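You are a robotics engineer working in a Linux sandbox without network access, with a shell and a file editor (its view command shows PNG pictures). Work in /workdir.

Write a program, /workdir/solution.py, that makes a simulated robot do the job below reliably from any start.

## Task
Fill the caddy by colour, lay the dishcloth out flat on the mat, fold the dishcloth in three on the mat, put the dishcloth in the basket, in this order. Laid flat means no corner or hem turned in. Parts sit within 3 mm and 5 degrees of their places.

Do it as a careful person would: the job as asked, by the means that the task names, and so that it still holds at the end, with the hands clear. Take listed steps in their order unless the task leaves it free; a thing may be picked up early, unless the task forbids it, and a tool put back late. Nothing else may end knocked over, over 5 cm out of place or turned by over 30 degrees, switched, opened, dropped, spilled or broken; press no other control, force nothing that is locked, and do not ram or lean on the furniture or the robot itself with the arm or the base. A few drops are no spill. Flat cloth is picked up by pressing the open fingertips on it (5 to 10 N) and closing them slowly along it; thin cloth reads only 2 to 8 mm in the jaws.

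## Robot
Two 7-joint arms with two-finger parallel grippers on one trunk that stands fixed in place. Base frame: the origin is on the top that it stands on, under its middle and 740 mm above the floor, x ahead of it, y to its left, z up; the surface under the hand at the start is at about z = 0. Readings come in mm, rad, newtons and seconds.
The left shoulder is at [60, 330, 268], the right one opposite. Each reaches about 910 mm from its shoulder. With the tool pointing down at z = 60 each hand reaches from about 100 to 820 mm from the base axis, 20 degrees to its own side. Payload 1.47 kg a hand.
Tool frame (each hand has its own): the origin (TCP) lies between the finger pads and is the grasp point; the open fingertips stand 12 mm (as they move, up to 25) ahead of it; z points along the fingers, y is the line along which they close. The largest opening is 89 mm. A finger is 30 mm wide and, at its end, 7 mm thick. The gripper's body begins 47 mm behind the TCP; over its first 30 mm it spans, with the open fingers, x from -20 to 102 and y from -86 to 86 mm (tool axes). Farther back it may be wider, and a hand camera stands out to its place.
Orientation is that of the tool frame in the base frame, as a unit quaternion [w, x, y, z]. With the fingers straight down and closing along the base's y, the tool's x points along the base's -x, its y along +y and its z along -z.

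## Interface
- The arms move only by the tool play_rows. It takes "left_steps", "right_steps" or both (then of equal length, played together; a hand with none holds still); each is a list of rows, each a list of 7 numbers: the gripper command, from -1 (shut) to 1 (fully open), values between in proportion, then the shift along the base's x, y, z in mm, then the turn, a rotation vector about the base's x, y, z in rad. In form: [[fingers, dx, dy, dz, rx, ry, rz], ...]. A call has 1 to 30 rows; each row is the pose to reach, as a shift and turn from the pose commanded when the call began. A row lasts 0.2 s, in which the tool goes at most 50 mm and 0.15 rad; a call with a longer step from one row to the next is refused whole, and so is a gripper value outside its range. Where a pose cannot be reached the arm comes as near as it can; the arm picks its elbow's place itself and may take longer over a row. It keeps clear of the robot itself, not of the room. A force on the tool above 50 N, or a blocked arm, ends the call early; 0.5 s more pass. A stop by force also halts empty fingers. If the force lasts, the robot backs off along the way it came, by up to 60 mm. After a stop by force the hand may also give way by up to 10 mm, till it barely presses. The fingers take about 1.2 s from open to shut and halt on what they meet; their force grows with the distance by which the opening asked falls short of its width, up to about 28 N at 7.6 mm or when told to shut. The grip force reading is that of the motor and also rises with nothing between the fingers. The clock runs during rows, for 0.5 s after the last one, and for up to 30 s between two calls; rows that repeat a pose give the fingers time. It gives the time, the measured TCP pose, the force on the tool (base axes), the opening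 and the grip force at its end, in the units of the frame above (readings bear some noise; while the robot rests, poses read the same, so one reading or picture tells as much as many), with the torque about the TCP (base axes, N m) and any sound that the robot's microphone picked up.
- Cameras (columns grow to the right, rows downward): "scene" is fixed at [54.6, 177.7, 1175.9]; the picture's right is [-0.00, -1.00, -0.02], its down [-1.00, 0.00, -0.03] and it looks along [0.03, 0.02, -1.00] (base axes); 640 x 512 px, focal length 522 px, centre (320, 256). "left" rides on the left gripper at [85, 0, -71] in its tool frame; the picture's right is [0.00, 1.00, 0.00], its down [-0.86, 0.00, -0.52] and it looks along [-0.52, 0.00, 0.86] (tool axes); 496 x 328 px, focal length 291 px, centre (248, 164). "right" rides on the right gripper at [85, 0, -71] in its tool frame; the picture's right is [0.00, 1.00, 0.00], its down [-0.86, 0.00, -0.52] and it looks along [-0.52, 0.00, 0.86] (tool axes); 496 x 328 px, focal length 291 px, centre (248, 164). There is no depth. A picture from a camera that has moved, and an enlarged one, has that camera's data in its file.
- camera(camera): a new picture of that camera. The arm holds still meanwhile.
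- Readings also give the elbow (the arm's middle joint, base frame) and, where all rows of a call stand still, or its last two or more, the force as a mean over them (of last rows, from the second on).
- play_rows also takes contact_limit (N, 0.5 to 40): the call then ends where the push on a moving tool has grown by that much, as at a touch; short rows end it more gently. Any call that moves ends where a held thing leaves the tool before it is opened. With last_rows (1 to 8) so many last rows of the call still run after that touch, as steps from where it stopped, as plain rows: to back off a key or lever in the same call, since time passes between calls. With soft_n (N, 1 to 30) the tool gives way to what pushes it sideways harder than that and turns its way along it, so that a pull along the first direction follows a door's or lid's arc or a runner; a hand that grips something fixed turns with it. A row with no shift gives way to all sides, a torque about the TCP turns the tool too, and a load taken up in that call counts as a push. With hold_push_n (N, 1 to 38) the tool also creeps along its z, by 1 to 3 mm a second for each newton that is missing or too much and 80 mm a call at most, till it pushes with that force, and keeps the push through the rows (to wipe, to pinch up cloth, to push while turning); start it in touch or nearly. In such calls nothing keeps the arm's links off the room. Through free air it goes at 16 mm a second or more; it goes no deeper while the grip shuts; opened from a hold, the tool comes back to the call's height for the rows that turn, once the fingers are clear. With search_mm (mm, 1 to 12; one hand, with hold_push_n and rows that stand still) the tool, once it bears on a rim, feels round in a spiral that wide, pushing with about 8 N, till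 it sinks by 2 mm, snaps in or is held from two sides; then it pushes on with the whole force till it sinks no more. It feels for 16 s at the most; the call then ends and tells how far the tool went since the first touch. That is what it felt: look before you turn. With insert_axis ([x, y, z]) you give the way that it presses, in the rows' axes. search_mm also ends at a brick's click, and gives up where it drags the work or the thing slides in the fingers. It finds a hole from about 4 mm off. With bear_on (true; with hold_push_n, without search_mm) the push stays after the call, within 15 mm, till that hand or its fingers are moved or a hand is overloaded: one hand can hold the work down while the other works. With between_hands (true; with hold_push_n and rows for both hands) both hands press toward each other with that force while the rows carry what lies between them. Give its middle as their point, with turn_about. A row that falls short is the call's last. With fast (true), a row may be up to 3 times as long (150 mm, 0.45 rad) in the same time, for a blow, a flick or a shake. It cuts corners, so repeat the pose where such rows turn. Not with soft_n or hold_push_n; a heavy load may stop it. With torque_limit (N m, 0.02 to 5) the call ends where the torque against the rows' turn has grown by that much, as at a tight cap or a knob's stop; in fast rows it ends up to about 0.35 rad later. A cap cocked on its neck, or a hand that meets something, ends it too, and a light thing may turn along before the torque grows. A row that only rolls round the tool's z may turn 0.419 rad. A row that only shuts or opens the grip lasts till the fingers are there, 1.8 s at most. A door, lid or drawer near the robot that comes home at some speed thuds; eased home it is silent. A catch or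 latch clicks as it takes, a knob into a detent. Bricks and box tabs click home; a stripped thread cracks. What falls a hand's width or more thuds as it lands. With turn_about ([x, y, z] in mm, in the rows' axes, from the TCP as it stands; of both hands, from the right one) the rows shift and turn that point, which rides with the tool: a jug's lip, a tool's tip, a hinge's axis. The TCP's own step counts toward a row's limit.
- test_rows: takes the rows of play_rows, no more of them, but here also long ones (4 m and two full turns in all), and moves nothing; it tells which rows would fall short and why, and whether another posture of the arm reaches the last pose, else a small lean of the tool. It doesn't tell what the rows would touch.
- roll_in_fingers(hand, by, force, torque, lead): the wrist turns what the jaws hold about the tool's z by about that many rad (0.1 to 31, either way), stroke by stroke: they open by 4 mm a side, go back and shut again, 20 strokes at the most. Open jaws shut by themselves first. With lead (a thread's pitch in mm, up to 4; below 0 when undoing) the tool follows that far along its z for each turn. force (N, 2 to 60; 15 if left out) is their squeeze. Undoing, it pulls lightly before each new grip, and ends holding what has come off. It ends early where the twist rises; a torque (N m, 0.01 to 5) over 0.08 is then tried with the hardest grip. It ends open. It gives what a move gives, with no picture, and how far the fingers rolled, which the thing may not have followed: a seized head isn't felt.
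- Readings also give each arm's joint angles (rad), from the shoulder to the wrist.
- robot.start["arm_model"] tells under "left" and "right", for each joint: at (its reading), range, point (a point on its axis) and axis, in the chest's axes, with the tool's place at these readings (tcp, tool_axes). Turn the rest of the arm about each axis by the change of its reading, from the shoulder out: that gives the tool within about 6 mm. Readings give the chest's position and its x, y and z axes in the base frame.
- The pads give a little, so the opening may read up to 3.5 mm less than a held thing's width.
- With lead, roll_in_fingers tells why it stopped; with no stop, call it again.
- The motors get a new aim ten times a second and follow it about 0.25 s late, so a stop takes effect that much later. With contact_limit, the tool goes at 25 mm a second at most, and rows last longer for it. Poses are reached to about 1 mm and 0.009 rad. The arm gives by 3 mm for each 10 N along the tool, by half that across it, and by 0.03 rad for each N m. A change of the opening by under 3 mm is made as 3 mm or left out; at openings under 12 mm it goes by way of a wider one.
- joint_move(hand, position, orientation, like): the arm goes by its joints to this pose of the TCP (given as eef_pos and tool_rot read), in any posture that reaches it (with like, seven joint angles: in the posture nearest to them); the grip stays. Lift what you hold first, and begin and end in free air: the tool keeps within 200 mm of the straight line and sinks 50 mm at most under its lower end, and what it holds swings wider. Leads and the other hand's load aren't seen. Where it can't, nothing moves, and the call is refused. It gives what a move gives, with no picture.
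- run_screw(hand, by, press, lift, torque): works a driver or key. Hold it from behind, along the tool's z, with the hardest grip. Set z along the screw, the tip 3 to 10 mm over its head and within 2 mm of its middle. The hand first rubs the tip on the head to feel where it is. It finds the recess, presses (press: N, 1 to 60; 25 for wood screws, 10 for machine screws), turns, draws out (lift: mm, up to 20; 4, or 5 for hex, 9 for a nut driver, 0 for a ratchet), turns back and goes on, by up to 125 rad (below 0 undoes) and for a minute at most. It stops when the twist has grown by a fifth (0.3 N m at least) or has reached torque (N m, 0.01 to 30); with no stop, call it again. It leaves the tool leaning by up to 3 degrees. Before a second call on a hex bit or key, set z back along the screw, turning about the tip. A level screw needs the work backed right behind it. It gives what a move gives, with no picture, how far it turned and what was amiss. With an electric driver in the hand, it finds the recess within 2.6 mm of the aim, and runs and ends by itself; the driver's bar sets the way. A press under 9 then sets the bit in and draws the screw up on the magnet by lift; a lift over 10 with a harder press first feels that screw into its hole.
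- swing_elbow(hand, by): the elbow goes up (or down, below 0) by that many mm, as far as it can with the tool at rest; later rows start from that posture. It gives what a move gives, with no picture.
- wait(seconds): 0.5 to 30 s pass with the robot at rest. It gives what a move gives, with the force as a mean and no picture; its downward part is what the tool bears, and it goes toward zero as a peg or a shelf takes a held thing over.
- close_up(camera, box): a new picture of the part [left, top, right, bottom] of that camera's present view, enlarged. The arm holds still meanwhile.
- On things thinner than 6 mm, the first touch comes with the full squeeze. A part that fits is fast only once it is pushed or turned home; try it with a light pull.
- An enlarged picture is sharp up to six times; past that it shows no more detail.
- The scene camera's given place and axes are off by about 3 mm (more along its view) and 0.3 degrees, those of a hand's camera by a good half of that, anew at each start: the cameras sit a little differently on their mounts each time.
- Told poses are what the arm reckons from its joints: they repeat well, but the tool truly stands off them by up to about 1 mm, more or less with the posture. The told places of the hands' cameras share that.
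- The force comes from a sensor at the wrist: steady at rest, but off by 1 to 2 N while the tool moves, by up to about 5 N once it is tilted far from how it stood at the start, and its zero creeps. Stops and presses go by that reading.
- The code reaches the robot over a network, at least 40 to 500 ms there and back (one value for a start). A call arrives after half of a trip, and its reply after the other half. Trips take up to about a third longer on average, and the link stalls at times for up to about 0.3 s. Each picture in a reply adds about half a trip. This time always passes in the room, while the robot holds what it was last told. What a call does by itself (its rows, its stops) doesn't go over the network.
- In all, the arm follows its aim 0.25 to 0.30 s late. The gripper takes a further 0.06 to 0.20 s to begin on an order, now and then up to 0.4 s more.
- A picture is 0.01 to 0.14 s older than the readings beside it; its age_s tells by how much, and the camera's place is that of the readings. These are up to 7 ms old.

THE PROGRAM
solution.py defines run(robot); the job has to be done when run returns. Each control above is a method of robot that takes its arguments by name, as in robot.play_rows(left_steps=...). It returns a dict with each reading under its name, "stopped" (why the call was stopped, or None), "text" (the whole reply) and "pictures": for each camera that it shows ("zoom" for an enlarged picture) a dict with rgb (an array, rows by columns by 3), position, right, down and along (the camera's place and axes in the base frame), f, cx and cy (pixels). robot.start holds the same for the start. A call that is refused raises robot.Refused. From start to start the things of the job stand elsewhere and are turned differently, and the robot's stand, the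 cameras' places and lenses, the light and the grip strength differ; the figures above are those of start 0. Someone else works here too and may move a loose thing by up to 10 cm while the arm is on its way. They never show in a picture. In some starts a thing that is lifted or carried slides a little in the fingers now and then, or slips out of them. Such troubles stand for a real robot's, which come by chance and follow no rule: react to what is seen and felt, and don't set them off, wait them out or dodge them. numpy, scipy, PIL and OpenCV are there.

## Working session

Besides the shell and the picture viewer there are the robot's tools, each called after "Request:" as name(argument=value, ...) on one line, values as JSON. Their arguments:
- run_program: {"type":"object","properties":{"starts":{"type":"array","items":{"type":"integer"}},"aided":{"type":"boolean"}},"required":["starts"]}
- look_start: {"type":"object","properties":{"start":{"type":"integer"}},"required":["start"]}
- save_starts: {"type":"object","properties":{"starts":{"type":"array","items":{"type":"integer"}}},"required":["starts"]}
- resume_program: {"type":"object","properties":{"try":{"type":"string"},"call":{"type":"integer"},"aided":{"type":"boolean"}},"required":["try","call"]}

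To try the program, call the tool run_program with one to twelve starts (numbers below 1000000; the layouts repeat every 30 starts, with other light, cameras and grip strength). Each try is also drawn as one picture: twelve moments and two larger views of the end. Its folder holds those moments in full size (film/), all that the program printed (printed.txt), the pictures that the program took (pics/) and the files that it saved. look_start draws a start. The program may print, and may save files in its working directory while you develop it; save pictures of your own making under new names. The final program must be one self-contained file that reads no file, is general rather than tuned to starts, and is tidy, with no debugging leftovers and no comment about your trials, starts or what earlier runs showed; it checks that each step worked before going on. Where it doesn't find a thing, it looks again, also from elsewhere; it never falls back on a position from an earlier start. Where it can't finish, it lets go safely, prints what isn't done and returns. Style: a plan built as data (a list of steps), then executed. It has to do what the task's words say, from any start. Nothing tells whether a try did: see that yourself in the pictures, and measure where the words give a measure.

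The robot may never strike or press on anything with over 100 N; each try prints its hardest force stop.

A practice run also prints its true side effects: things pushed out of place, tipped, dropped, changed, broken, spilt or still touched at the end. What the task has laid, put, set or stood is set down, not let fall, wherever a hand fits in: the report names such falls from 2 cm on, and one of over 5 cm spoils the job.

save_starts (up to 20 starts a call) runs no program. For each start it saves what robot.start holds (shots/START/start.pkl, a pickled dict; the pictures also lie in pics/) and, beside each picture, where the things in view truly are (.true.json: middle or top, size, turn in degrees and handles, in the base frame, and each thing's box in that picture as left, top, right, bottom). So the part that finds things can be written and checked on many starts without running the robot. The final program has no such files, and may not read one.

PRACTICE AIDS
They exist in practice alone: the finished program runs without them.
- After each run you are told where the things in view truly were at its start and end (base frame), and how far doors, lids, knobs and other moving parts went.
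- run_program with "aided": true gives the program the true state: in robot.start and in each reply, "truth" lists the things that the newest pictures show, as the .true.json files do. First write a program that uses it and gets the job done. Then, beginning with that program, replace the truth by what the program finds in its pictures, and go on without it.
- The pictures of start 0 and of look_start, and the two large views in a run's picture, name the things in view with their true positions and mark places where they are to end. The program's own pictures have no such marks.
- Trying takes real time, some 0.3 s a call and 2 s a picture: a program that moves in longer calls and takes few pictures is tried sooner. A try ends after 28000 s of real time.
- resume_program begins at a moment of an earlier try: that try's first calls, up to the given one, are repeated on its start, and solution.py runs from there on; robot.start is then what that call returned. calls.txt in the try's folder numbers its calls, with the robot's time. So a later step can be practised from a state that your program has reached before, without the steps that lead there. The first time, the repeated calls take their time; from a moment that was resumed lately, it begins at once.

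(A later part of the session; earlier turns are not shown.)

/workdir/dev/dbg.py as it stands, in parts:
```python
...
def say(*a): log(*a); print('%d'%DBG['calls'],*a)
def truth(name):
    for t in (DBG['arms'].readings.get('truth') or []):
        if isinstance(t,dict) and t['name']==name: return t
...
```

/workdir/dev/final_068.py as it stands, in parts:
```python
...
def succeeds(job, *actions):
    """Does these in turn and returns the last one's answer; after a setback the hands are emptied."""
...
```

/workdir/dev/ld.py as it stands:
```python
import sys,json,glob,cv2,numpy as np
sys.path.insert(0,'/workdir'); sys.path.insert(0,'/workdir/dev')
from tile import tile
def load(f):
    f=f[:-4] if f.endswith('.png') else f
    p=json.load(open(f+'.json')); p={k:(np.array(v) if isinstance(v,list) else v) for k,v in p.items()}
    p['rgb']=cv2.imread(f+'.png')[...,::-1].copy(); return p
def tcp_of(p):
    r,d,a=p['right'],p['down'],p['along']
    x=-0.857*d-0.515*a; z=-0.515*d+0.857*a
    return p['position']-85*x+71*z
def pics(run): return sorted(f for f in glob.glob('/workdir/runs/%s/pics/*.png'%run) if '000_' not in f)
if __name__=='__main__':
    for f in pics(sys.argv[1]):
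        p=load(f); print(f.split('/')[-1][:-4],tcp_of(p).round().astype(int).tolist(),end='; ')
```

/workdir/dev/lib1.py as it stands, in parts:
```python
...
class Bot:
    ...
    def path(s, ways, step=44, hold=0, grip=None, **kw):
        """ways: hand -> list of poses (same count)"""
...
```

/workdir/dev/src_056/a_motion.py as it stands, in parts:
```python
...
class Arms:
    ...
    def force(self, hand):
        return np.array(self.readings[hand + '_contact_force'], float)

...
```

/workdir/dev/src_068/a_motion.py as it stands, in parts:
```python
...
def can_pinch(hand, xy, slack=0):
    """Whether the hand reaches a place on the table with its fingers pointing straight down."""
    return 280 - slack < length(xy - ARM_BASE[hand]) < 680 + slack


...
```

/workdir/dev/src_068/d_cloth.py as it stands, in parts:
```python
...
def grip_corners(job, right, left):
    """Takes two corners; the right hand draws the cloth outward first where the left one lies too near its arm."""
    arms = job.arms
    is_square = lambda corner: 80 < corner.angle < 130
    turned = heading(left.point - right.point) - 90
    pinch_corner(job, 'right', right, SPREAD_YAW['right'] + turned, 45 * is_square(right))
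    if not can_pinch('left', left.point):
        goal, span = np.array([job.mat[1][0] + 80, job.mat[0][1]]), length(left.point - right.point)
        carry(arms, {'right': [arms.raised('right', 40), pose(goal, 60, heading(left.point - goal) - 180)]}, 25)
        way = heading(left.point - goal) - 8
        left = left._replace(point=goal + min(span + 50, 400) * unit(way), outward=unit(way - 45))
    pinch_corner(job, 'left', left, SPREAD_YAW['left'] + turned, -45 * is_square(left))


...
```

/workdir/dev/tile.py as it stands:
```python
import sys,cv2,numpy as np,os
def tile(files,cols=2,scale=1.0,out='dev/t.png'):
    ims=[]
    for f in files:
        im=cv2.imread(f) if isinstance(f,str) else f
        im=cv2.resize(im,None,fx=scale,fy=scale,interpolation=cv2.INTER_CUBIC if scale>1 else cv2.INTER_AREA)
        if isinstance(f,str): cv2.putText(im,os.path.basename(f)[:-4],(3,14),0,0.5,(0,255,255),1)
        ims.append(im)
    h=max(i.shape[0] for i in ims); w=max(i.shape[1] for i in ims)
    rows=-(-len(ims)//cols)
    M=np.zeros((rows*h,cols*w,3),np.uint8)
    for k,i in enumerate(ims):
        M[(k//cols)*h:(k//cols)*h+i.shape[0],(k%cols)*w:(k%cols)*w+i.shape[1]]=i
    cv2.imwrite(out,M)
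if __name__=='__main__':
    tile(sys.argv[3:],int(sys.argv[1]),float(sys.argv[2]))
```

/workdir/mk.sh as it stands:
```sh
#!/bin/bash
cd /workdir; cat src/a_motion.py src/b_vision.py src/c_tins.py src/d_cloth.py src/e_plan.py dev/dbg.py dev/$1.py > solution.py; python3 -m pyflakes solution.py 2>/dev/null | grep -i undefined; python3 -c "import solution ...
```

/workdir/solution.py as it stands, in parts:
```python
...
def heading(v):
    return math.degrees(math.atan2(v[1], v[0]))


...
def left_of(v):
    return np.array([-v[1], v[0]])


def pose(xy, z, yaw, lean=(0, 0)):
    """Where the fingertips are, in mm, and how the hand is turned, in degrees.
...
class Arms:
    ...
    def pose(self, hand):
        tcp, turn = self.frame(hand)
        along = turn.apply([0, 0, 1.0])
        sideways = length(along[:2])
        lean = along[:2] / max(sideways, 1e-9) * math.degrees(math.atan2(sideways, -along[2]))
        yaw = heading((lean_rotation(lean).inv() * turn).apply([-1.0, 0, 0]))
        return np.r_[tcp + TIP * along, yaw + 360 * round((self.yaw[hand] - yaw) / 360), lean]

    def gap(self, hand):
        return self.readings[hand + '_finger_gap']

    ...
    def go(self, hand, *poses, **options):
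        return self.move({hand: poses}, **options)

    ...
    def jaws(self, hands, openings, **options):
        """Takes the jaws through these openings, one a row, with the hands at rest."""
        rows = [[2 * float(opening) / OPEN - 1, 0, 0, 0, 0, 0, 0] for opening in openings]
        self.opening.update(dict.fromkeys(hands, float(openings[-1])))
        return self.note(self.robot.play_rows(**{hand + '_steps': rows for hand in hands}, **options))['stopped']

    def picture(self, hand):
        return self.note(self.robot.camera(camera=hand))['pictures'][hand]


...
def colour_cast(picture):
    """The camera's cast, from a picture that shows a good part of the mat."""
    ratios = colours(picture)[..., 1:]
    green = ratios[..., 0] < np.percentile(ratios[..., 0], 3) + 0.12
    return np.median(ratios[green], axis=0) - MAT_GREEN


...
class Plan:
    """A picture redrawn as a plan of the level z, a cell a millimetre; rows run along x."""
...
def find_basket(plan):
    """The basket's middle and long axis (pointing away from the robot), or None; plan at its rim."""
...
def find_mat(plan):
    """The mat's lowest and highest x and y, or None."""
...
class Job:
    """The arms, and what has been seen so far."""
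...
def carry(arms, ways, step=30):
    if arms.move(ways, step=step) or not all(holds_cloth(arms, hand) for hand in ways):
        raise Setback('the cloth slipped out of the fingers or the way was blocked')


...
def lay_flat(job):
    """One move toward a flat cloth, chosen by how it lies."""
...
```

View /workdir/dev/t.png

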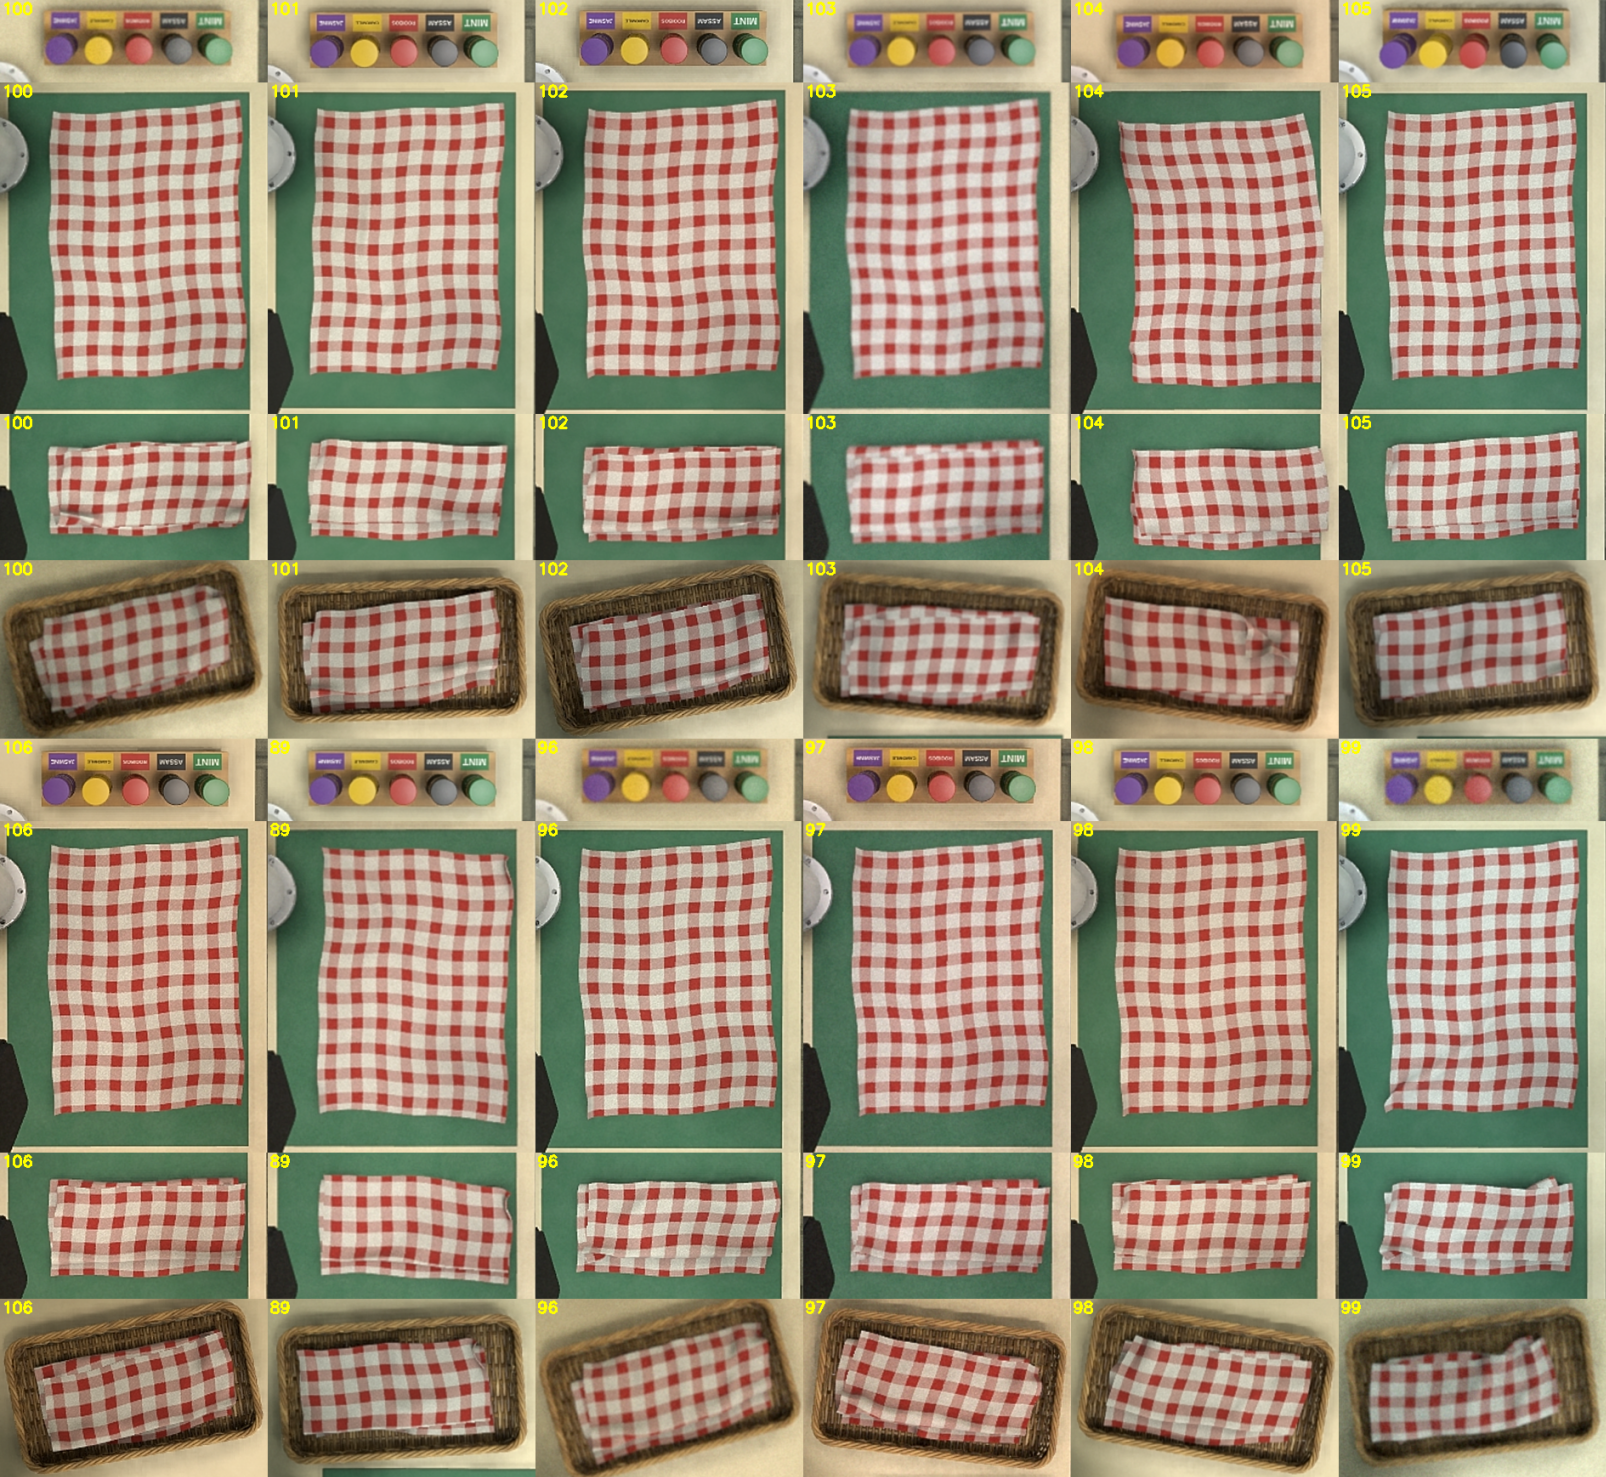

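```bash
cd /workdir && python3 - <<'E'
import sys; sys.path.insert(0,'dev')
from ld import *
g=lambda r,n:cv2.imread('runs/068_start%s/pics/%s.png'%(r,n))
z=lambda im,x,y:cv2.resize(im[y:y+110,x:x+165],(496,328),interpolation=cv2.INTER_CUBIC)
ims=[g(104,'279_right'),g(104,'293_left'),g(104,'299_right'),z(g(89,'365_right'),230,30),g(89,'368_left'),g(89,'258_left'),g(104,'167_right'),g(104,'169_right'),g(104,'194_right')]
tile(ims,3,1.0)
E
```

```text
(no output)
```

View /workdir/dev/t.png

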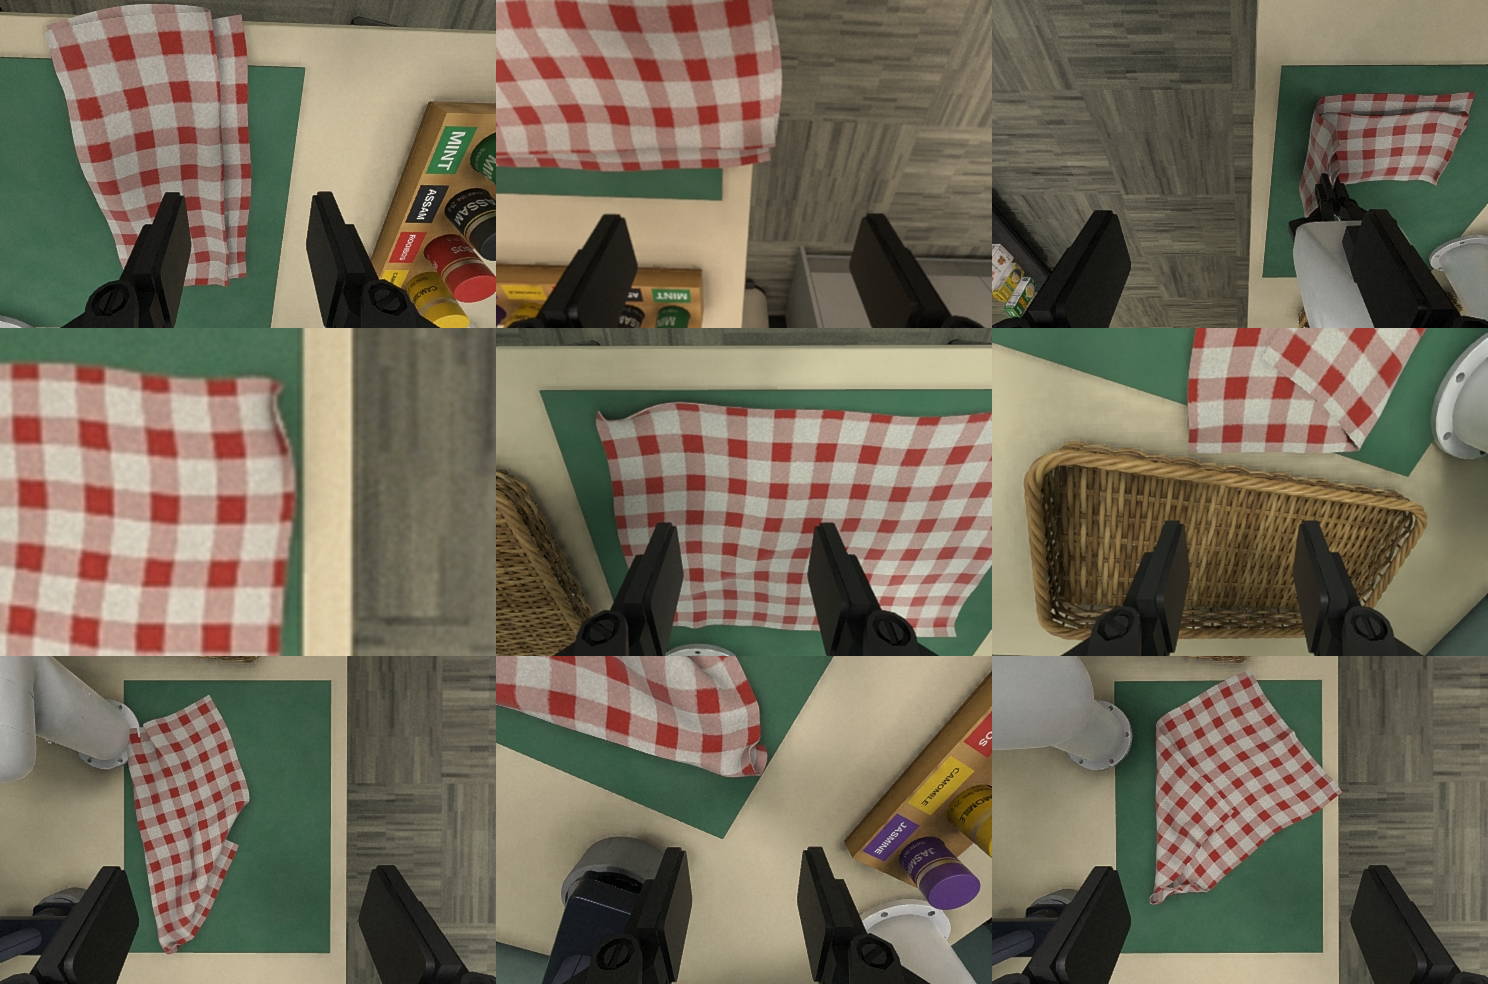

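```bash
cd /workdir && grep -n -E "camera|joint_move" runs/068_start104/calls.txt | tail -32 | awk '{printf "%s %s %s; ",$1,$2,$4}' | sed 's/[0-9]*://g'; echo; awk '{split($0,a," "); if (NR>1) printf "%s:%.1f ",a[1],a[2]-t; t=a[2]}' runs/068_start104/calls.txt | tr ' ' '\n' | sed -n '120,215p' | tr '\n' ' '; cat dev/x8.py | head -30
```

```text
108 178.8 camera; 110 182.1 camera; 117 193.9 camera; 118 195.9 joint_move; 122 206.9 camera; 124 209.8 camera; 134 240.0 joint_move; 136 244.9 camera; 138 249.3 camera; 145 271.2 camera; 158 308.1 joint_move; 160 311.0 camera; 162 314.5 camera; 169 334.6 camera; 183 373.1 camera; 185 376.2 camera; 192 393.3 camera; 206 430.1 camera; 209 437.1 camera; 216 458.3 camera; 217 458.7 camera; 224 473.8 camera; 226 477.9 camera; 234 496.3 camera; 236 500.4 camera; 244 517.9 camera; 247 529.4 camera; 249 535.5 camera; 254 551.7 camera; 257 561.4 joint_move; 264 581.8 camera; 265 584.1 joint_move; 
121:2.8 122:0.3 123:2.7 124:0.2 125:1.4 126:2.8 127:1.6 128:8.2 129:1.6 130:5.7 131:1.8 132:1.2 133:4.1 134:1.8 135:4.6 136:0.3 137:4.1 138:0.3 139:1.6 140:2.8 141:1.6 142:9.0 143:1.6 144:5.1 145:0.2 146:1.7 147:2.7 148:1.6 149:3.6 150:1.6 151:1.5 152:3.6 153:3.7 154:6.3 155:2.4 156:1.2 157:4.9 158:2.1 159:2.7 160:0.2 161:3.2 162:0.3 163:1.6 164:2.7 165:1.6 166:8.5 167:1.6 168:3.8 169:0.3 170:1.6 171:2.7 172:1.6 173:5.3 174:0.8 175:1.5 176:3.6 177:3.6 178:6.3 179:2.4 180:1.2 181:4.8 182:2.8 183:0.3 184:2.8 185:0.3 186:1.6 187:2.8 188:1.6 189:3.8 190:1.6 191:5.5 192:0.2 193:1.6 194:2.7 195:1.7 196:4.2 197:1.6 198:1.4 199:3.5 200:2.4 201:6.2 202:2.5 203:1.2 204:4.8 205:2.7 206:0.3 207:3.8 208:2.9 209:0.3 210:1.6 211:2.8 212:1.6 213:9.0 214:1.7 215:4.2 216:0.3 PLAN=[PLAN[0],PLAN[1],PLAN[2]._replace(tries=8),PLAN[3]._replace(tries=2),PLAN[4]._replace(tries=2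)]
run=guarded(run)
```

```bash
cd /workdir && python3 - <<'E'
import sys; sys.path.insert(0,'dev')
from ld import *
from solution import *
r='runs/068_start104/pics/'
cl=colour_cast(load(r+'150_left')); p=load(r+'004_right'); cr=colour_cast(p); mat=find_mat(Plan(p,cr,(300,180),(280,380),5))
b=load(r+'291_left'); m,ax=find_basket(Plan(b,colour_cast(b),(230,590),(330,260),42))
open('dev/y5.py','w').write('''
@guarded
def run(robot):
    job=Job(robot); job.mat=np.array(%r); job.cast={'left':np.array(%r),'right':np.array(%r)}; arms=job.arms
    if robot.start['time']<400:
        _p=pinch
        def logged(arms,poses,opening):
            _p(arms,poses,opening); say('pinch',poses,opening,[(arms.pose(h),arms.gap(h),arms.force(h)) for h in poses]); [arms.picture(h) for h in poses]
        globals()['pinch']=logged
        return lay_flat(job)
    middle,axis=np.array(%r),np.array(%r)
    def rel(tag):
        arms.picture('left'); c=truth('dishcloth'); C=np.array(c['own_corners'])
        say(tag,np.c_[(C[:,:2]-middle)@axis,(C[:,:2]-middle)@left_of(axis),C[:,2]].round().astype(int).tolist(),arms.pose('left'))
    def B(*stations, aside=5):
        return [pose(middle + x * axis - aside * left_of(axis), z, heading(axis) - 90, -lean * axis) for x, z, lean in stations]
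    rel('over')
    carry(arms, {'left': B((-168, 310, 0), (-165, 265, 0), aside=0)},15); rel('touch')
    carry(arms, {'left': B((40, 120, 0))},15); rel('mid')
    carry(arms, {'left': B((104, 50, 0), (106, 30, 0), aside=24)}, 15); rel('taut')
    arms.go('left', *B((108, 22, 32)), step=6, contact_limit=6); rel('laid')
    arms.jaws(['left'], [20, 20]); rel('open')
    arms.go('left', *B((135, 45, 32)), step=20); rel('out')
    arms.go('left', *B((160, 90, 25), (160, 200, 0)), step=20); rel('end')
''' % (mat.tolist(),cl.tolist(),cr.tolist(),m.tolist(),ax.tolist()))
print(mat,m,heading(ax))
E
./mk.sh y5
```

```text
[[ 94. -66.]
 [469. 428.]] [178. 576.] -7.499999999999999
```

Request:
resume_program(try="068_start104", call=160, aided=true)

```text
start 104: the program ran to its end; ended at 368 s after 26 calls; force stops 0; side effects: none; picture: runs/069_start104/film.png
truly, at the start (base frame, mm): mint tin middle [222.0, -125.0, 36.0], turned 125.0 degrees; assam tin middle [446.0, -120.0, 36.0], turned 46.0 degrees; rooibos tin middle [125.0, -138.0, 36.0], turned 153.0 degrees; camomile tin middle [359.0, -140.0, 36.0], turned 70.0 degrees; jasmine tin middle [295.0, -125.0, 36.0], turned 101.0 degrees; dishcloth middle [201.0, 572.0, 23.0], its own corners [[64.0, 510.0, 9.0], [312.0, 506.0, 13.0], [338.0, 637.0, 9.0], [87.0, 657.0, 9.0]], 32% lying open; cloth basket top [175.0, 578.0, 8.0], turned 82.0 degrees; basket middle [175.0, 578.0, 21.0], turned 82.0 degrees; tea caddy middle [295.0, -225.0, 14.0], turned 90.0 degrees
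truly, at the end (base frame, mm): mint tin middle [411.0, -237.0, 42.0], turned 121.0 degrees; assam tin middle [353.0, -236.0, 42.0], turned 46.0 degrees; rooibos tin middle [295.0, -238.0, 42.0], turned 153.0 degrees; camomile tin middle [236.0, -236.0, 42.0], turned 70.0 degrees; jasmine tin middle [179.0, -236.0, 42.0], turned 100.0 degrees; dishcloth middle [242.0, 197.0, 9.0], its own corners [[431.0, 288.0, 5.0], [204.0, 10.0, 15.0], [340.0, 105.0, 5.0], [200.0, 416.0, 4.0]], 56% lying open; mat top [280.0, 180.0, 3.0], turned 90.0 degrees; basket middle [175.0, 578.0, 21.0], turned 82.0 degrees; tea caddy middle [295.0, -225.0, 14.0], turned 90.0 degrees
4 ([216, 305, 398, 38, 287, 296, 1880], 0.7) [[506, 225, 1], [179, 60, 31], [308, 190, 7], [338, 451, 1]] [367 185 263 282] open 0.71 top 37.0
11 pinch {'right': array([175.4,  36.4,   6. , -34.2,   0. ,   0. ])} 46 [(array([174.8,  36.7,  22.2, -34.4,  -0.2,   0.3]), 2.8, array([-0.5,  0.5,  0.5]))]
19 pinch {'left': array([ 309.5,  417.8,    6. , -237.9,    0. ,    0. ])} 46 [(array([ 309.7,  416.6,   19.7, -237.7,    0.2,    0. ]), 2.4, array([-0.2,  0.1, -0.1]))]
```

Request:
resume_program(try="068_start104", call=257, aided=true)

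```text
start 104: the program ran to its end; ended at 583 s after 15 calls; force stops 1, the hardest at 50 N; side effects: none; picture: runs/070_start104/film.png
truly, at the start (base frame, mm): mint tin middle [222.0, -125.0, 36.0], turned 125.0 degrees; assam tin middle [446.0, -120.0, 36.0], turned 46.0 degrees; rooibos tin middle [125.0, -138.0, 36.0], turned 153.0 degrees; camomile tin middle [359.0, -140.0, 36.0], turned 70.0 degrees; jasmine tin middle [295.0, -125.0, 36.0], turned 101.0 degrees; dishcloth middle [201.0, 572.0, 23.0], its own corners [[64.0, 510.0, 9.0], [312.0, 506.0, 13.0], [338.0, 637.0, 9.0], [87.0, 657.0, 9.0]], 32% lying open; cloth basket top [175.0, 578.0, 8.0], turned 82.0 degrees; basket middle [175.0, 578.0, 21.0], turned 82.0 degrees; tea caddy middle [295.0, -225.0, 14.0], turned 90.0 degrees
truly, at the end (base frame, mm): mint tin middle [411.0, -237.0, 42.0], turned 121.0 degrees; assam tin middle [353.0, -236.0, 42.0], turned 46.0 degrees; rooibos tin middle [295.0, -238.0, 42.0], turned 153.0 degrees; dishcloth middle [169.0, 575.0, 14.0], its own corners [[30.0, 661.0, 31.0], [35.0, 539.0, 9.0], [301.0, 490.0, 10.0], [239.0, 566.0, 21.0]], 35% lying open; mat top [280.0, 180.0, 3.0], turned 90.0 degrees; cloth basket top [175.0, 578.0, 8.0], turned 82.0 degrees; basket middle [175.0, 578.0, 21.0], turned 82.0 degrees; tea caddy middle [295.0, -225.0, 14.0], turned 90.0 degrees
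1 over [[-158, 76, 64], [-137, -63, 67], [-152, -64, 359], [-194, 1, 313]] [ 28.3 590.6 349.7 -97.2   0.    0. ]
3 touch [[-176, 76, 10], [-142, -56, 9], [-168, -59, 274], [-209, 6, 229]] [ 14.3 597.4 265.5 -97.5   0.    0. ]
5 mid [[-174, 74, 12], [-142, -56, 9], [45, -65, 130], [-15, 31, 93]] [216.9 565.9 119.4 -97.6  -3.2  -5.1]
7 taut [[-157, 65, 33], [-136, -55, 9], [120, -83, 34], [59, 6, 28]] [281.  538.   30.4 -97.9   0.1   0.1]
9 laid [[-158, 65, 31], [-136, -55, 9], [130, -56, 23], [60, 11, 38]] [284.1 557.9  22.5 -97.4 -32.    4.2]
11 open [[-158, 65, 31], [-137, -55, 9], [133, -67, 15], [59, 4, 28]] [284.  557.8  21.5 -97.4 -31.8   4.2]
13 out [[-158, 65, 31], [-137, -55, 9], [133, -69, 10], [62, -2, 21]] [310.6 553.   45.8 -97.4 -31.8   4.2]
15 end [[-158, 65, 31], [-137, -55, 9], [133, -69, 10], [62, -2, 21]] [336.7 549.8 199.6 -97.7  -0.2   0. ]
```

```bash
cd /workdir && python3 - <<'E'
s=open('src/d_cloth.py').read()
a='''    """Takes two corners; the right hand draws the cloth outward first where the left one lies too near its arm."""'''
assert a in s
s=s.replace(a,'''    """Takes two corners; the right hand draws the cloth on first where the left one lies by its arm or by the basket."""''')
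a="    if not can_pinch('left', left.point):\n"
assert s.count(a)==1
s=s.replace(a,"    if not can_pinch('left', left.point) or left.point[1] > job.mat[1][1]:\n")
open('src/d_cloth.py','w').write(s)
E
cat > dev/y6.py <<'E'
@guarded
def run(robot):
    if 335<robot.start['time']<345 or 345<robot.start['time']<352:
        print(robot.start['text'][:900]); job=Job(robot); job.arms.picture('left'); return
E
./mk.sh y6; sed -n '172,175p' runs/068_start104/calls.txt; grep -n camera runs/068_start89/calls.txt | sed -n '/:19[0-9] /,/:21[0-9] /p;/:2[0-2][0-9] /p' | sort -u | tr '\n' ';'
```

```text
172 340.5 s play_rows
173 345.8 s play_rows
174 346.6 s play_rows
175 348.1 s play_rows
190:190 313.0 s camera;212:212 366.4 s camera;214:214 368.8 s camera;221:221 387.8 s camera;227:227 395.6 s camera;
```

Request:
resume_program(try="068_start104", call=174, aided=true)

```text
start 104: the program ran to its end; ended at 347 s after 1 calls; force stops 1, the hardest at 50 N; side effects: dishcloth is still touched; picture: runs/071_start104/film.png
truly, at the start (base frame, mm): mint tin middle [222.0, -125.0, 36.0], turned 125.0 degrees; assam tin middle [446.0, -120.0, 36.0], turned 46.0 degrees; rooibos tin middle [125.0, -138.0, 36.0], turned 153.0 degrees; camomile tin middle [359.0, -140.0, 36.0], turned 70.0 degrees; jasmine tin middle [295.0, -125.0, 36.0], turned 101.0 degrees; dishcloth middle [201.0, 572.0, 23.0], its own corners [[64.0, 510.0, 9.0], [312.0, 506.0, 13.0], [338.0, 637.0, 9.0], [87.0, 657.0, 9.0]], 32% lying open; cloth basket top [175.0, 578.0, 8.0], turned 82.0 degrees; basket middle [175.0, 578.0, 21.0], turned 82.0 degrees; tea caddy middle [295.0, -225.0, 14.0], turned 90.0 degrees
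truly, at the end (base frame, mm): mint tin middle [411.0, -237.0, 42.0], turned 121.0 degrees; assam tin middle [353.0, -236.0, 42.0], turned 46.0 degrees; rooibos tin middle [295.0, -238.0, 42.0], turned 153.0 degrees; camomile tin middle [236.0, -236.0, 42.0], turned 70.0 degrees; jasmine tin middle [179.0, -236.0, 42.0], turned 100.0 degrees; dishcloth middle [277.0, 221.0, 8.0], its own corners [[507.0, 225.0, 1.0], [180.0, 62.0, 10.0], [309.0, 193.0, 7.0], [331.0, 447.0, 5.0]], 69% lying open; mat top [280.0, 180.0, 3.0], turned 90.0 degrees; basket middle [175.0, 578.0, 21.0], turned 82.0 degrees; tea caddy middle [295.0, -225.0, 14.0], turned 90.0 degrees
time: 346.6
left_eef_pos: [313.9, 418.3, 29.5]
left_tool_rot: [0.0, 0.86, -0.51, 0.001]
left_contact_force: [-0.2, -0.3, 1.1]
left_ft_torque: [-0.02, -0.02, 0.03]
left_finger_gap: 2.4
left_grip_force: 25.3
left_joint angles: [-0.628, -0.208, 0.347, 2.958, 0.194, 0.386, -1.538]
left_elbow: [61.2, 308.2, 564.9]
right_eef_pos: [176.6, 34.9, 46.3]
right_tool_rot: [-0.002, 0.31, 0.951, -0.003]
right_contact_force: [-0.5, 0.7, 0.7]
right_ft_torque: [-0.05, -0.1, 0.01]
right_finger_gap: 2.0
right_grip_force: 26.1
right_joint angles: [0.794, 0.089, 0.457, 2.559, -0.073, 0.511, -1.197]
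right_elbow: [95.0, -261.9, 556.0]
left joints allow a turn about the tool's z of: [1.745, -4.538]
chest position: [0.0, -0.1, 268.0]
chest axes: [[1.0, 0.0, 0.0], [0.0, 1.0, 0.0], [0.0, 0.0, 1.0]]
stops so far: 1, the hardest at 50 N
stopped in row 1 (left hand): the force on the tool passed its limit at 50 N (the
```

```bash
cd /workdir && python3 - <<'E'
import sys; sys.path.insert(0,'dev')
from ld import *
exec(open('dev/final_068.py').read())
T={}
for s,lf in ((104,'150_left'),(89,'186_left')):
    r='runs/068_start%d/pics/'%s
    cl=colour_cast(load(r+lf)); p=load(r+'004_right'); cr=colour_cast(p); mat=find_mat(Plan(p,cr,(300,180),(280,380),5))
    T[s]=(mat.tolist(),cl.tolist(),cr.tolist())
open('dev/y7.py','w').write('''
T=%r
@guarded
def run(robot):
    job=Job(robot); mat,cl,cr=T[104 if robot.start['time']<340 else 89]; job.mat=np.array(mat); job.cast={'left':np.array(cl),'right':np.array(cr)}
    _p=pinch
    def logged(arms,poses,opening):
        _p(arms,poses,opening); say('pinch',[(h,arms.pose(h)[:2],arms.gap(h)) for h in poses])
    globals()['pinch']=logged
    for i in range(5):
        if succeeds(job,lay_flat,cloth_is_flat): print('flat after',i+1); break
''' % T)
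E
./mk.sh y7
```

```text
(no output)
```

Request:
resume_program(try="068_start104", call=160, aided=true)

```text
start 104: the program ran to its end; ended at 675 s after 148 calls; force stops 0; side effects: none; picture: runs/072_start104/film.png
truly, at the start (base frame, mm): mint tin middle [222.0, -125.0, 36.0], turned 125.0 degrees; assam tin middle [446.0, -120.0, 36.0], turned 46.0 degrees; rooibos tin middle [125.0, -138.0, 36.0], turned 153.0 degrees; camomile tin middle [359.0, -140.0, 36.0], turned 70.0 degrees; jasmine tin middle [295.0, -125.0, 36.0], turned 101.0 degrees; dishcloth middle [201.0, 572.0, 23.0], its own corners [[64.0, 510.0, 9.0], [312.0, 506.0, 13.0], [338.0, 637.0, 9.0], [87.0, 657.0, 9.0]], 32% lying open; cloth basket top [175.0, 578.0, 8.0], turned 82.0 degrees; basket middle [175.0, 578.0, 21.0], turned 82.0 degrees; tea caddy middle [295.0, -225.0, 14.0], turned 90.0 degrees
truly, at the end (base frame, mm): mint tin middle [411.0, -237.0, 42.0], turned 121.0 degrees; assam tin middle [353.0, -236.0, 42.0], turned 46.0 degrees; rooibos tin middle [295.0, -238.0, 42.0], turned 153.0 degrees; camomile tin middle [236.0, -236.0, 42.0], turned 70.0 degrees; jasmine tin middle [179.0, -236.0, 42.0], turned 100.0 degrees; dishcloth middle [310.0, 196.0, 5.0], its own corners [[454.0, 409.0, 10.0], [438.0, 15.0, 30.0], [169.0, -14.0, 17.0], [171.0, 396.0, 15.0]], 99% lying open; mat top [280.0, 180.0, 3.0], turned 90.0 degrees; cloth basket top [175.0, 578.0, 8.0], turned 82.0 degrees; basket middle [175.0, 578.0, 21.0], turned 82.0 degrees
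4 ([217, 304, 399, 38, 287, 296, 1944], 0.7) [[506, 225, 1], [179, 60, 31], [308, 190, 7], [338, 451, 1]] [367 185 263 282] open 0.71 top 37.0
11 pinch [('right', array([175.3,  36.6]), 3.2)]
19 pinch [('left', array([440. , 259.8]), 3.2)]
36 ([68, 181, 195, 236, 298, 384, 742], 0.46) [[245, 376, 5], [211, 35, 27], [178, 191, 4], [295, 416, 4]] [343 161 254  64] open 0.47 top 39.0
43 pinch [('right', array([244.5,  27.9]), 1.6)]
53 pinch [('left', array([351.8, 293.2]), 9.2)]
62 ([44, 181, 253, 71, 325, 446, 2589], 0.59) [[388, 255, 4], [202, -36, 4], [430, 129, 5], [156, 422, 21]] [345 281 401 286] open 0.59 top 33.0
69 pinch [('right', array([411.4, 129. ]), 2.4)]
77 pinch [('left', array([374.5, 262.3]), 2.4)]
94 ([273, 290, 302, 353, 373, 388, 1296], 0.85) [[429, 311, 4], [435, 26, 31], [167, -13, 15], [154, 369, 13]] [286 271 382 281] open 0.86 top 31.0
101 pinch [('right', array([415. ,  21.7]), 2.8)]
108 pinch [('left', array([427.2, 340.9]), 6.8)]
117 ([243, 255, 261, 400, 417, 422, 1252], 0.84) [[211, 341, 9], [160, 40, 4], [415, -28, 4], [427, 389, 7]] [305 264 417 221] open 0.85 top 34.0
124 pinch [('right', array([400.5, -13.3]), 2.4)]
131 pinch [('left', array([416.6, 373.6]), 2.4)]
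148 ([285, 296, 304, 409, 414, 421, 1108], 0.98) [[454, 409, 10], [438, 15, 30], [169, -14, 17], [171, 396, 15]] [395 271 410 283] open 0.99 top 30.0
```

Request:
resume_program(try="068_start89", call=212, aided=true)

```text
start 89: the program ran to its end; ended at 444 s after 35 calls; force stops 0; side effects: none; picture: runs/073_start89/film.png
truly, at the start (base frame, mm): mint tin middle [222.0, -125.0, 36.0], turned 125.0 degrees; assam tin middle [434.0, -120.0, 36.0], turned 44.0 degrees; rooibos tin middle [75.0, -102.0, 36.0], turned 131.0 degrees; camomile tin middle [363.0, -116.0, 36.0], turned 72.0 degrees; jasmine tin middle [296.0, -118.0, 36.0], turned 97.0 degrees; dishcloth middle [268.0, 566.0, 23.0], its own corners [[150.0, 472.0, 9.0], [392.0, 529.0, 13.0], [385.0, 662.0, 9.0], [136.0, 620.0, 9.0]], 32% lying open; cloth basket top [241.0, 566.0, 8.0], turned 96.0 degrees; basket middle [241.0, 566.0, 21.0], turned 96.0 degrees
truly, at the end (base frame, mm): mint tin middle [411.0, -238.0, 42.0], turned 118.0 degrees; assam tin middle [354.0, -238.0, 42.0], turned 41.0 degrees; rooibos tin middle [295.0, -237.0, 42.0], turned 130.0 degrees; camomile tin middle [236.0, -236.0, 42.0], turned 72.0 degrees; jasmine tin middle [179.0, -237.0, 42.0], turned 98.0 degrees; dishcloth middle [314.0, 184.0, 4.0], its own corners [[163.0, 398.0, 16.0], [172.0, -15.0, 16.0], [459.0, -27.0, 5.0], [450.0, 394.0, 4.0]], 100% lying open; mat top [280.0, 180.0, 3.0], turned 90.0 degrees; cloth basket top [242.0, 563.0, 8.0], turned 96.0 degrees; basket middle [242.0, 563.0, 21.0], turned 96.0 degrees
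3 ([170, 207, 283, 86, 408, 419, 693], 0.71) [[322, 469, 1], [427, 77, 5], [151, -15, 13], [290, 376, 6]] [406 291 415  98] open 0.75 top 17.0
10 pinch [('right', array([410.1,  85.1]), 2.5)]
18 pinch [('left', array([445.9, 302.8]), 2.5)]
35 ([288, 297, 302, 408, 415, 419, 527], 0.98) [[163, 398, 16], [172, -15, 16], [459, -27, 5], [450, 394, 4]] [413 287 421 287] open 1.0 top 17.0
flat after 1
```

```bash
cd /workdir && ./mkfinal.sh && diff dev/final_068.py solution.py; sed -n '/def spreading_corners/,/def direction/p' src/b_vision.py; sed -n '/^def grip_corners/,/^def smooth_corner/p;/^def lay_flat/,/^def lies_on_mat/p' src/d_cloth.py; uptime
```

```text
unused: [] lines 1286 longest 133
undefined: set()
1023c1023
<     """Takes two corners; the right hand draws the cloth outward first where the left one lies too near its arm."""
---
>     """Takes two corners; the right hand draws the cloth on first where the left one lies by its arm or by the basket."""
1028c1028
<     if not can_pinch('left', left.point):
---
>     if not can_pinch('left', left.point) or left.point[1] > job.mat[1][1]:
    def spreading_corners(self, tried):
        """A right and a left corner to hang the cloth by, or None; the middles of the last spans are given.

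        Best are the ends of a long hem that faces away. A short span leaves an end turned over,
        which only the longest span shakes out.
        """
        def cost(pair):
            span = pair[1].point - pair[0].point
            beyond = ((self.points - pair[0].point) @ left_of(span) < 0).mean()
            covered = abs(self.weave_offset(pair[0].point + span / 2 + left_of(span) / 20, span))
            least, most = sorted(abs(self.weave_offset(corner.point, span)) for corner in pair)
            blunt = sum(max(0, corner.angle - 110) for corner in pair)
            size = max((400 - length(span)) / 4, 0, (length(span) - 440) / 4)
            return 90 * beyond + covered + least + 0.3 * most + blunt + size + abs(heading(span) - 90) / 4
        def can_be_held(right, left):
            span = left.point - right.point
            return (length(span) > 190 and -10 < heading(span) < 145 and can_pinch('right', right.point)
                    and (can_pinch('left', left.point) or right.point[0] > 250 and heading(span) > 80))
        width = lambda pair: length(pair[1].point - pair[0].point)
        repeats = lambda pair: sum(length((pair[0].point + pair[1].point) / 2 - middle) < 60 for middle in tried)
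        pairs = [pair for pair in itertools.permutations([tip for tip in self.tips() if tip.angle < 145], 2) if can_be_held(*pair)]
        self.costs = [(round(cost(p)), p[0].point, p[1].point) for p in sorted(pairs, key=cost)] #DEV
        if not pairs:
            return None
        best = min(pairs, key=cost)
        if width(best) < (CLOTH_LENGTH - 35 if repeats(best) else CLOTH_WIDTH + 5):
            best = max(pairs, key=width)
        return best if repeats(best) < 4 else None

    def direction(self):
def grip_corners(job, right, left):
    """Takes two corners; the right hand draws the cloth on first where the left one lies by its arm or by the basket."""
    arms = job.arms
    is_square = lambda corner: 80 < corner.angle < 130
    turned = heading(left.point - right.point) - 90
    pinch_corner(job, 'right', right, SPREAD_YAW['right'] + turned, 45 * is_square(right))
    if not can_pinch('left', left.point) or left.point[1] > job.mat[1][1]:
        goal, span = np.array([job.mat[1][0] + 80, job.mat[0][1]]), length(left.point - right.point)
        carry(arms, {'right': [arms.raised('right', 40), pose(goal, 60, heading(left.point - goal) - 180)]}, 25)
        way = heading(left.point - goal) - 8
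        left = left._replace(point=goal + min(span + 50, 400) * unit(way), outward=unit(way - 45))
    pinch_corner(job, 'left', left, SPREAD_YAW['left'] + turned, -45 * is_square(left))


def smooth_corner(arms, hand):
def lay_flat(job):
    """One move toward a flat cloth, chosen by how it lies."""
    sheet, job.sheet = job.sheet or survey_mat(job), None
    if sheet.area < 0.08 or sheet.points[:, 1].max() > job.mat[1][1] + 45:
        job.arms.go('right', RIGHT_ASIDE)
        return take_out(job)
    pair = sheet.spreading_corners(job.spans_tried[-5:])
    log('pairs', sheet.costs[:3]) #DEV
    if pair:
        job.spans_tried.append((pair[0].point + pair[1].point) / 2)
        grip_corners(job, *pair)
        return spread(job)
    middle = sheet.points.mean(0)
    job.arms.go('right', RIGHT_ASIDE)
    pinch_corner(job, 'left', max(free_corners(sheet, 'left'), key=lambda c: length(c.point - middle) - c.angle), -180)
    trail(job, 'left')


def lies_on_mat(job, sheet):
 00:12:51 up 19:16,  0 users,  load average: 0.02, 0.01, 0.00
```

```bash
cd /workdir; ls; diff solution.py dev/final_068.py; wc -l solution.py
```

```text
dev
mk.sh
mkfinal.sh
pics
runs
shots
solution.py
src
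start0
1023c1023
<     """Takes two corners; the right hand draws the cloth on first where the left one lies by its arm or by the basket."""
---
>     """Takes two corners; the right hand draws the cloth outward first where the left one lies too near its arm."""
1028c1028
<     if not can_pinch('left', left.point) or left.point[1] > job.mat[1][1]:
---
>     if not can_pinch('left', left.point):
1286 solution.py
```

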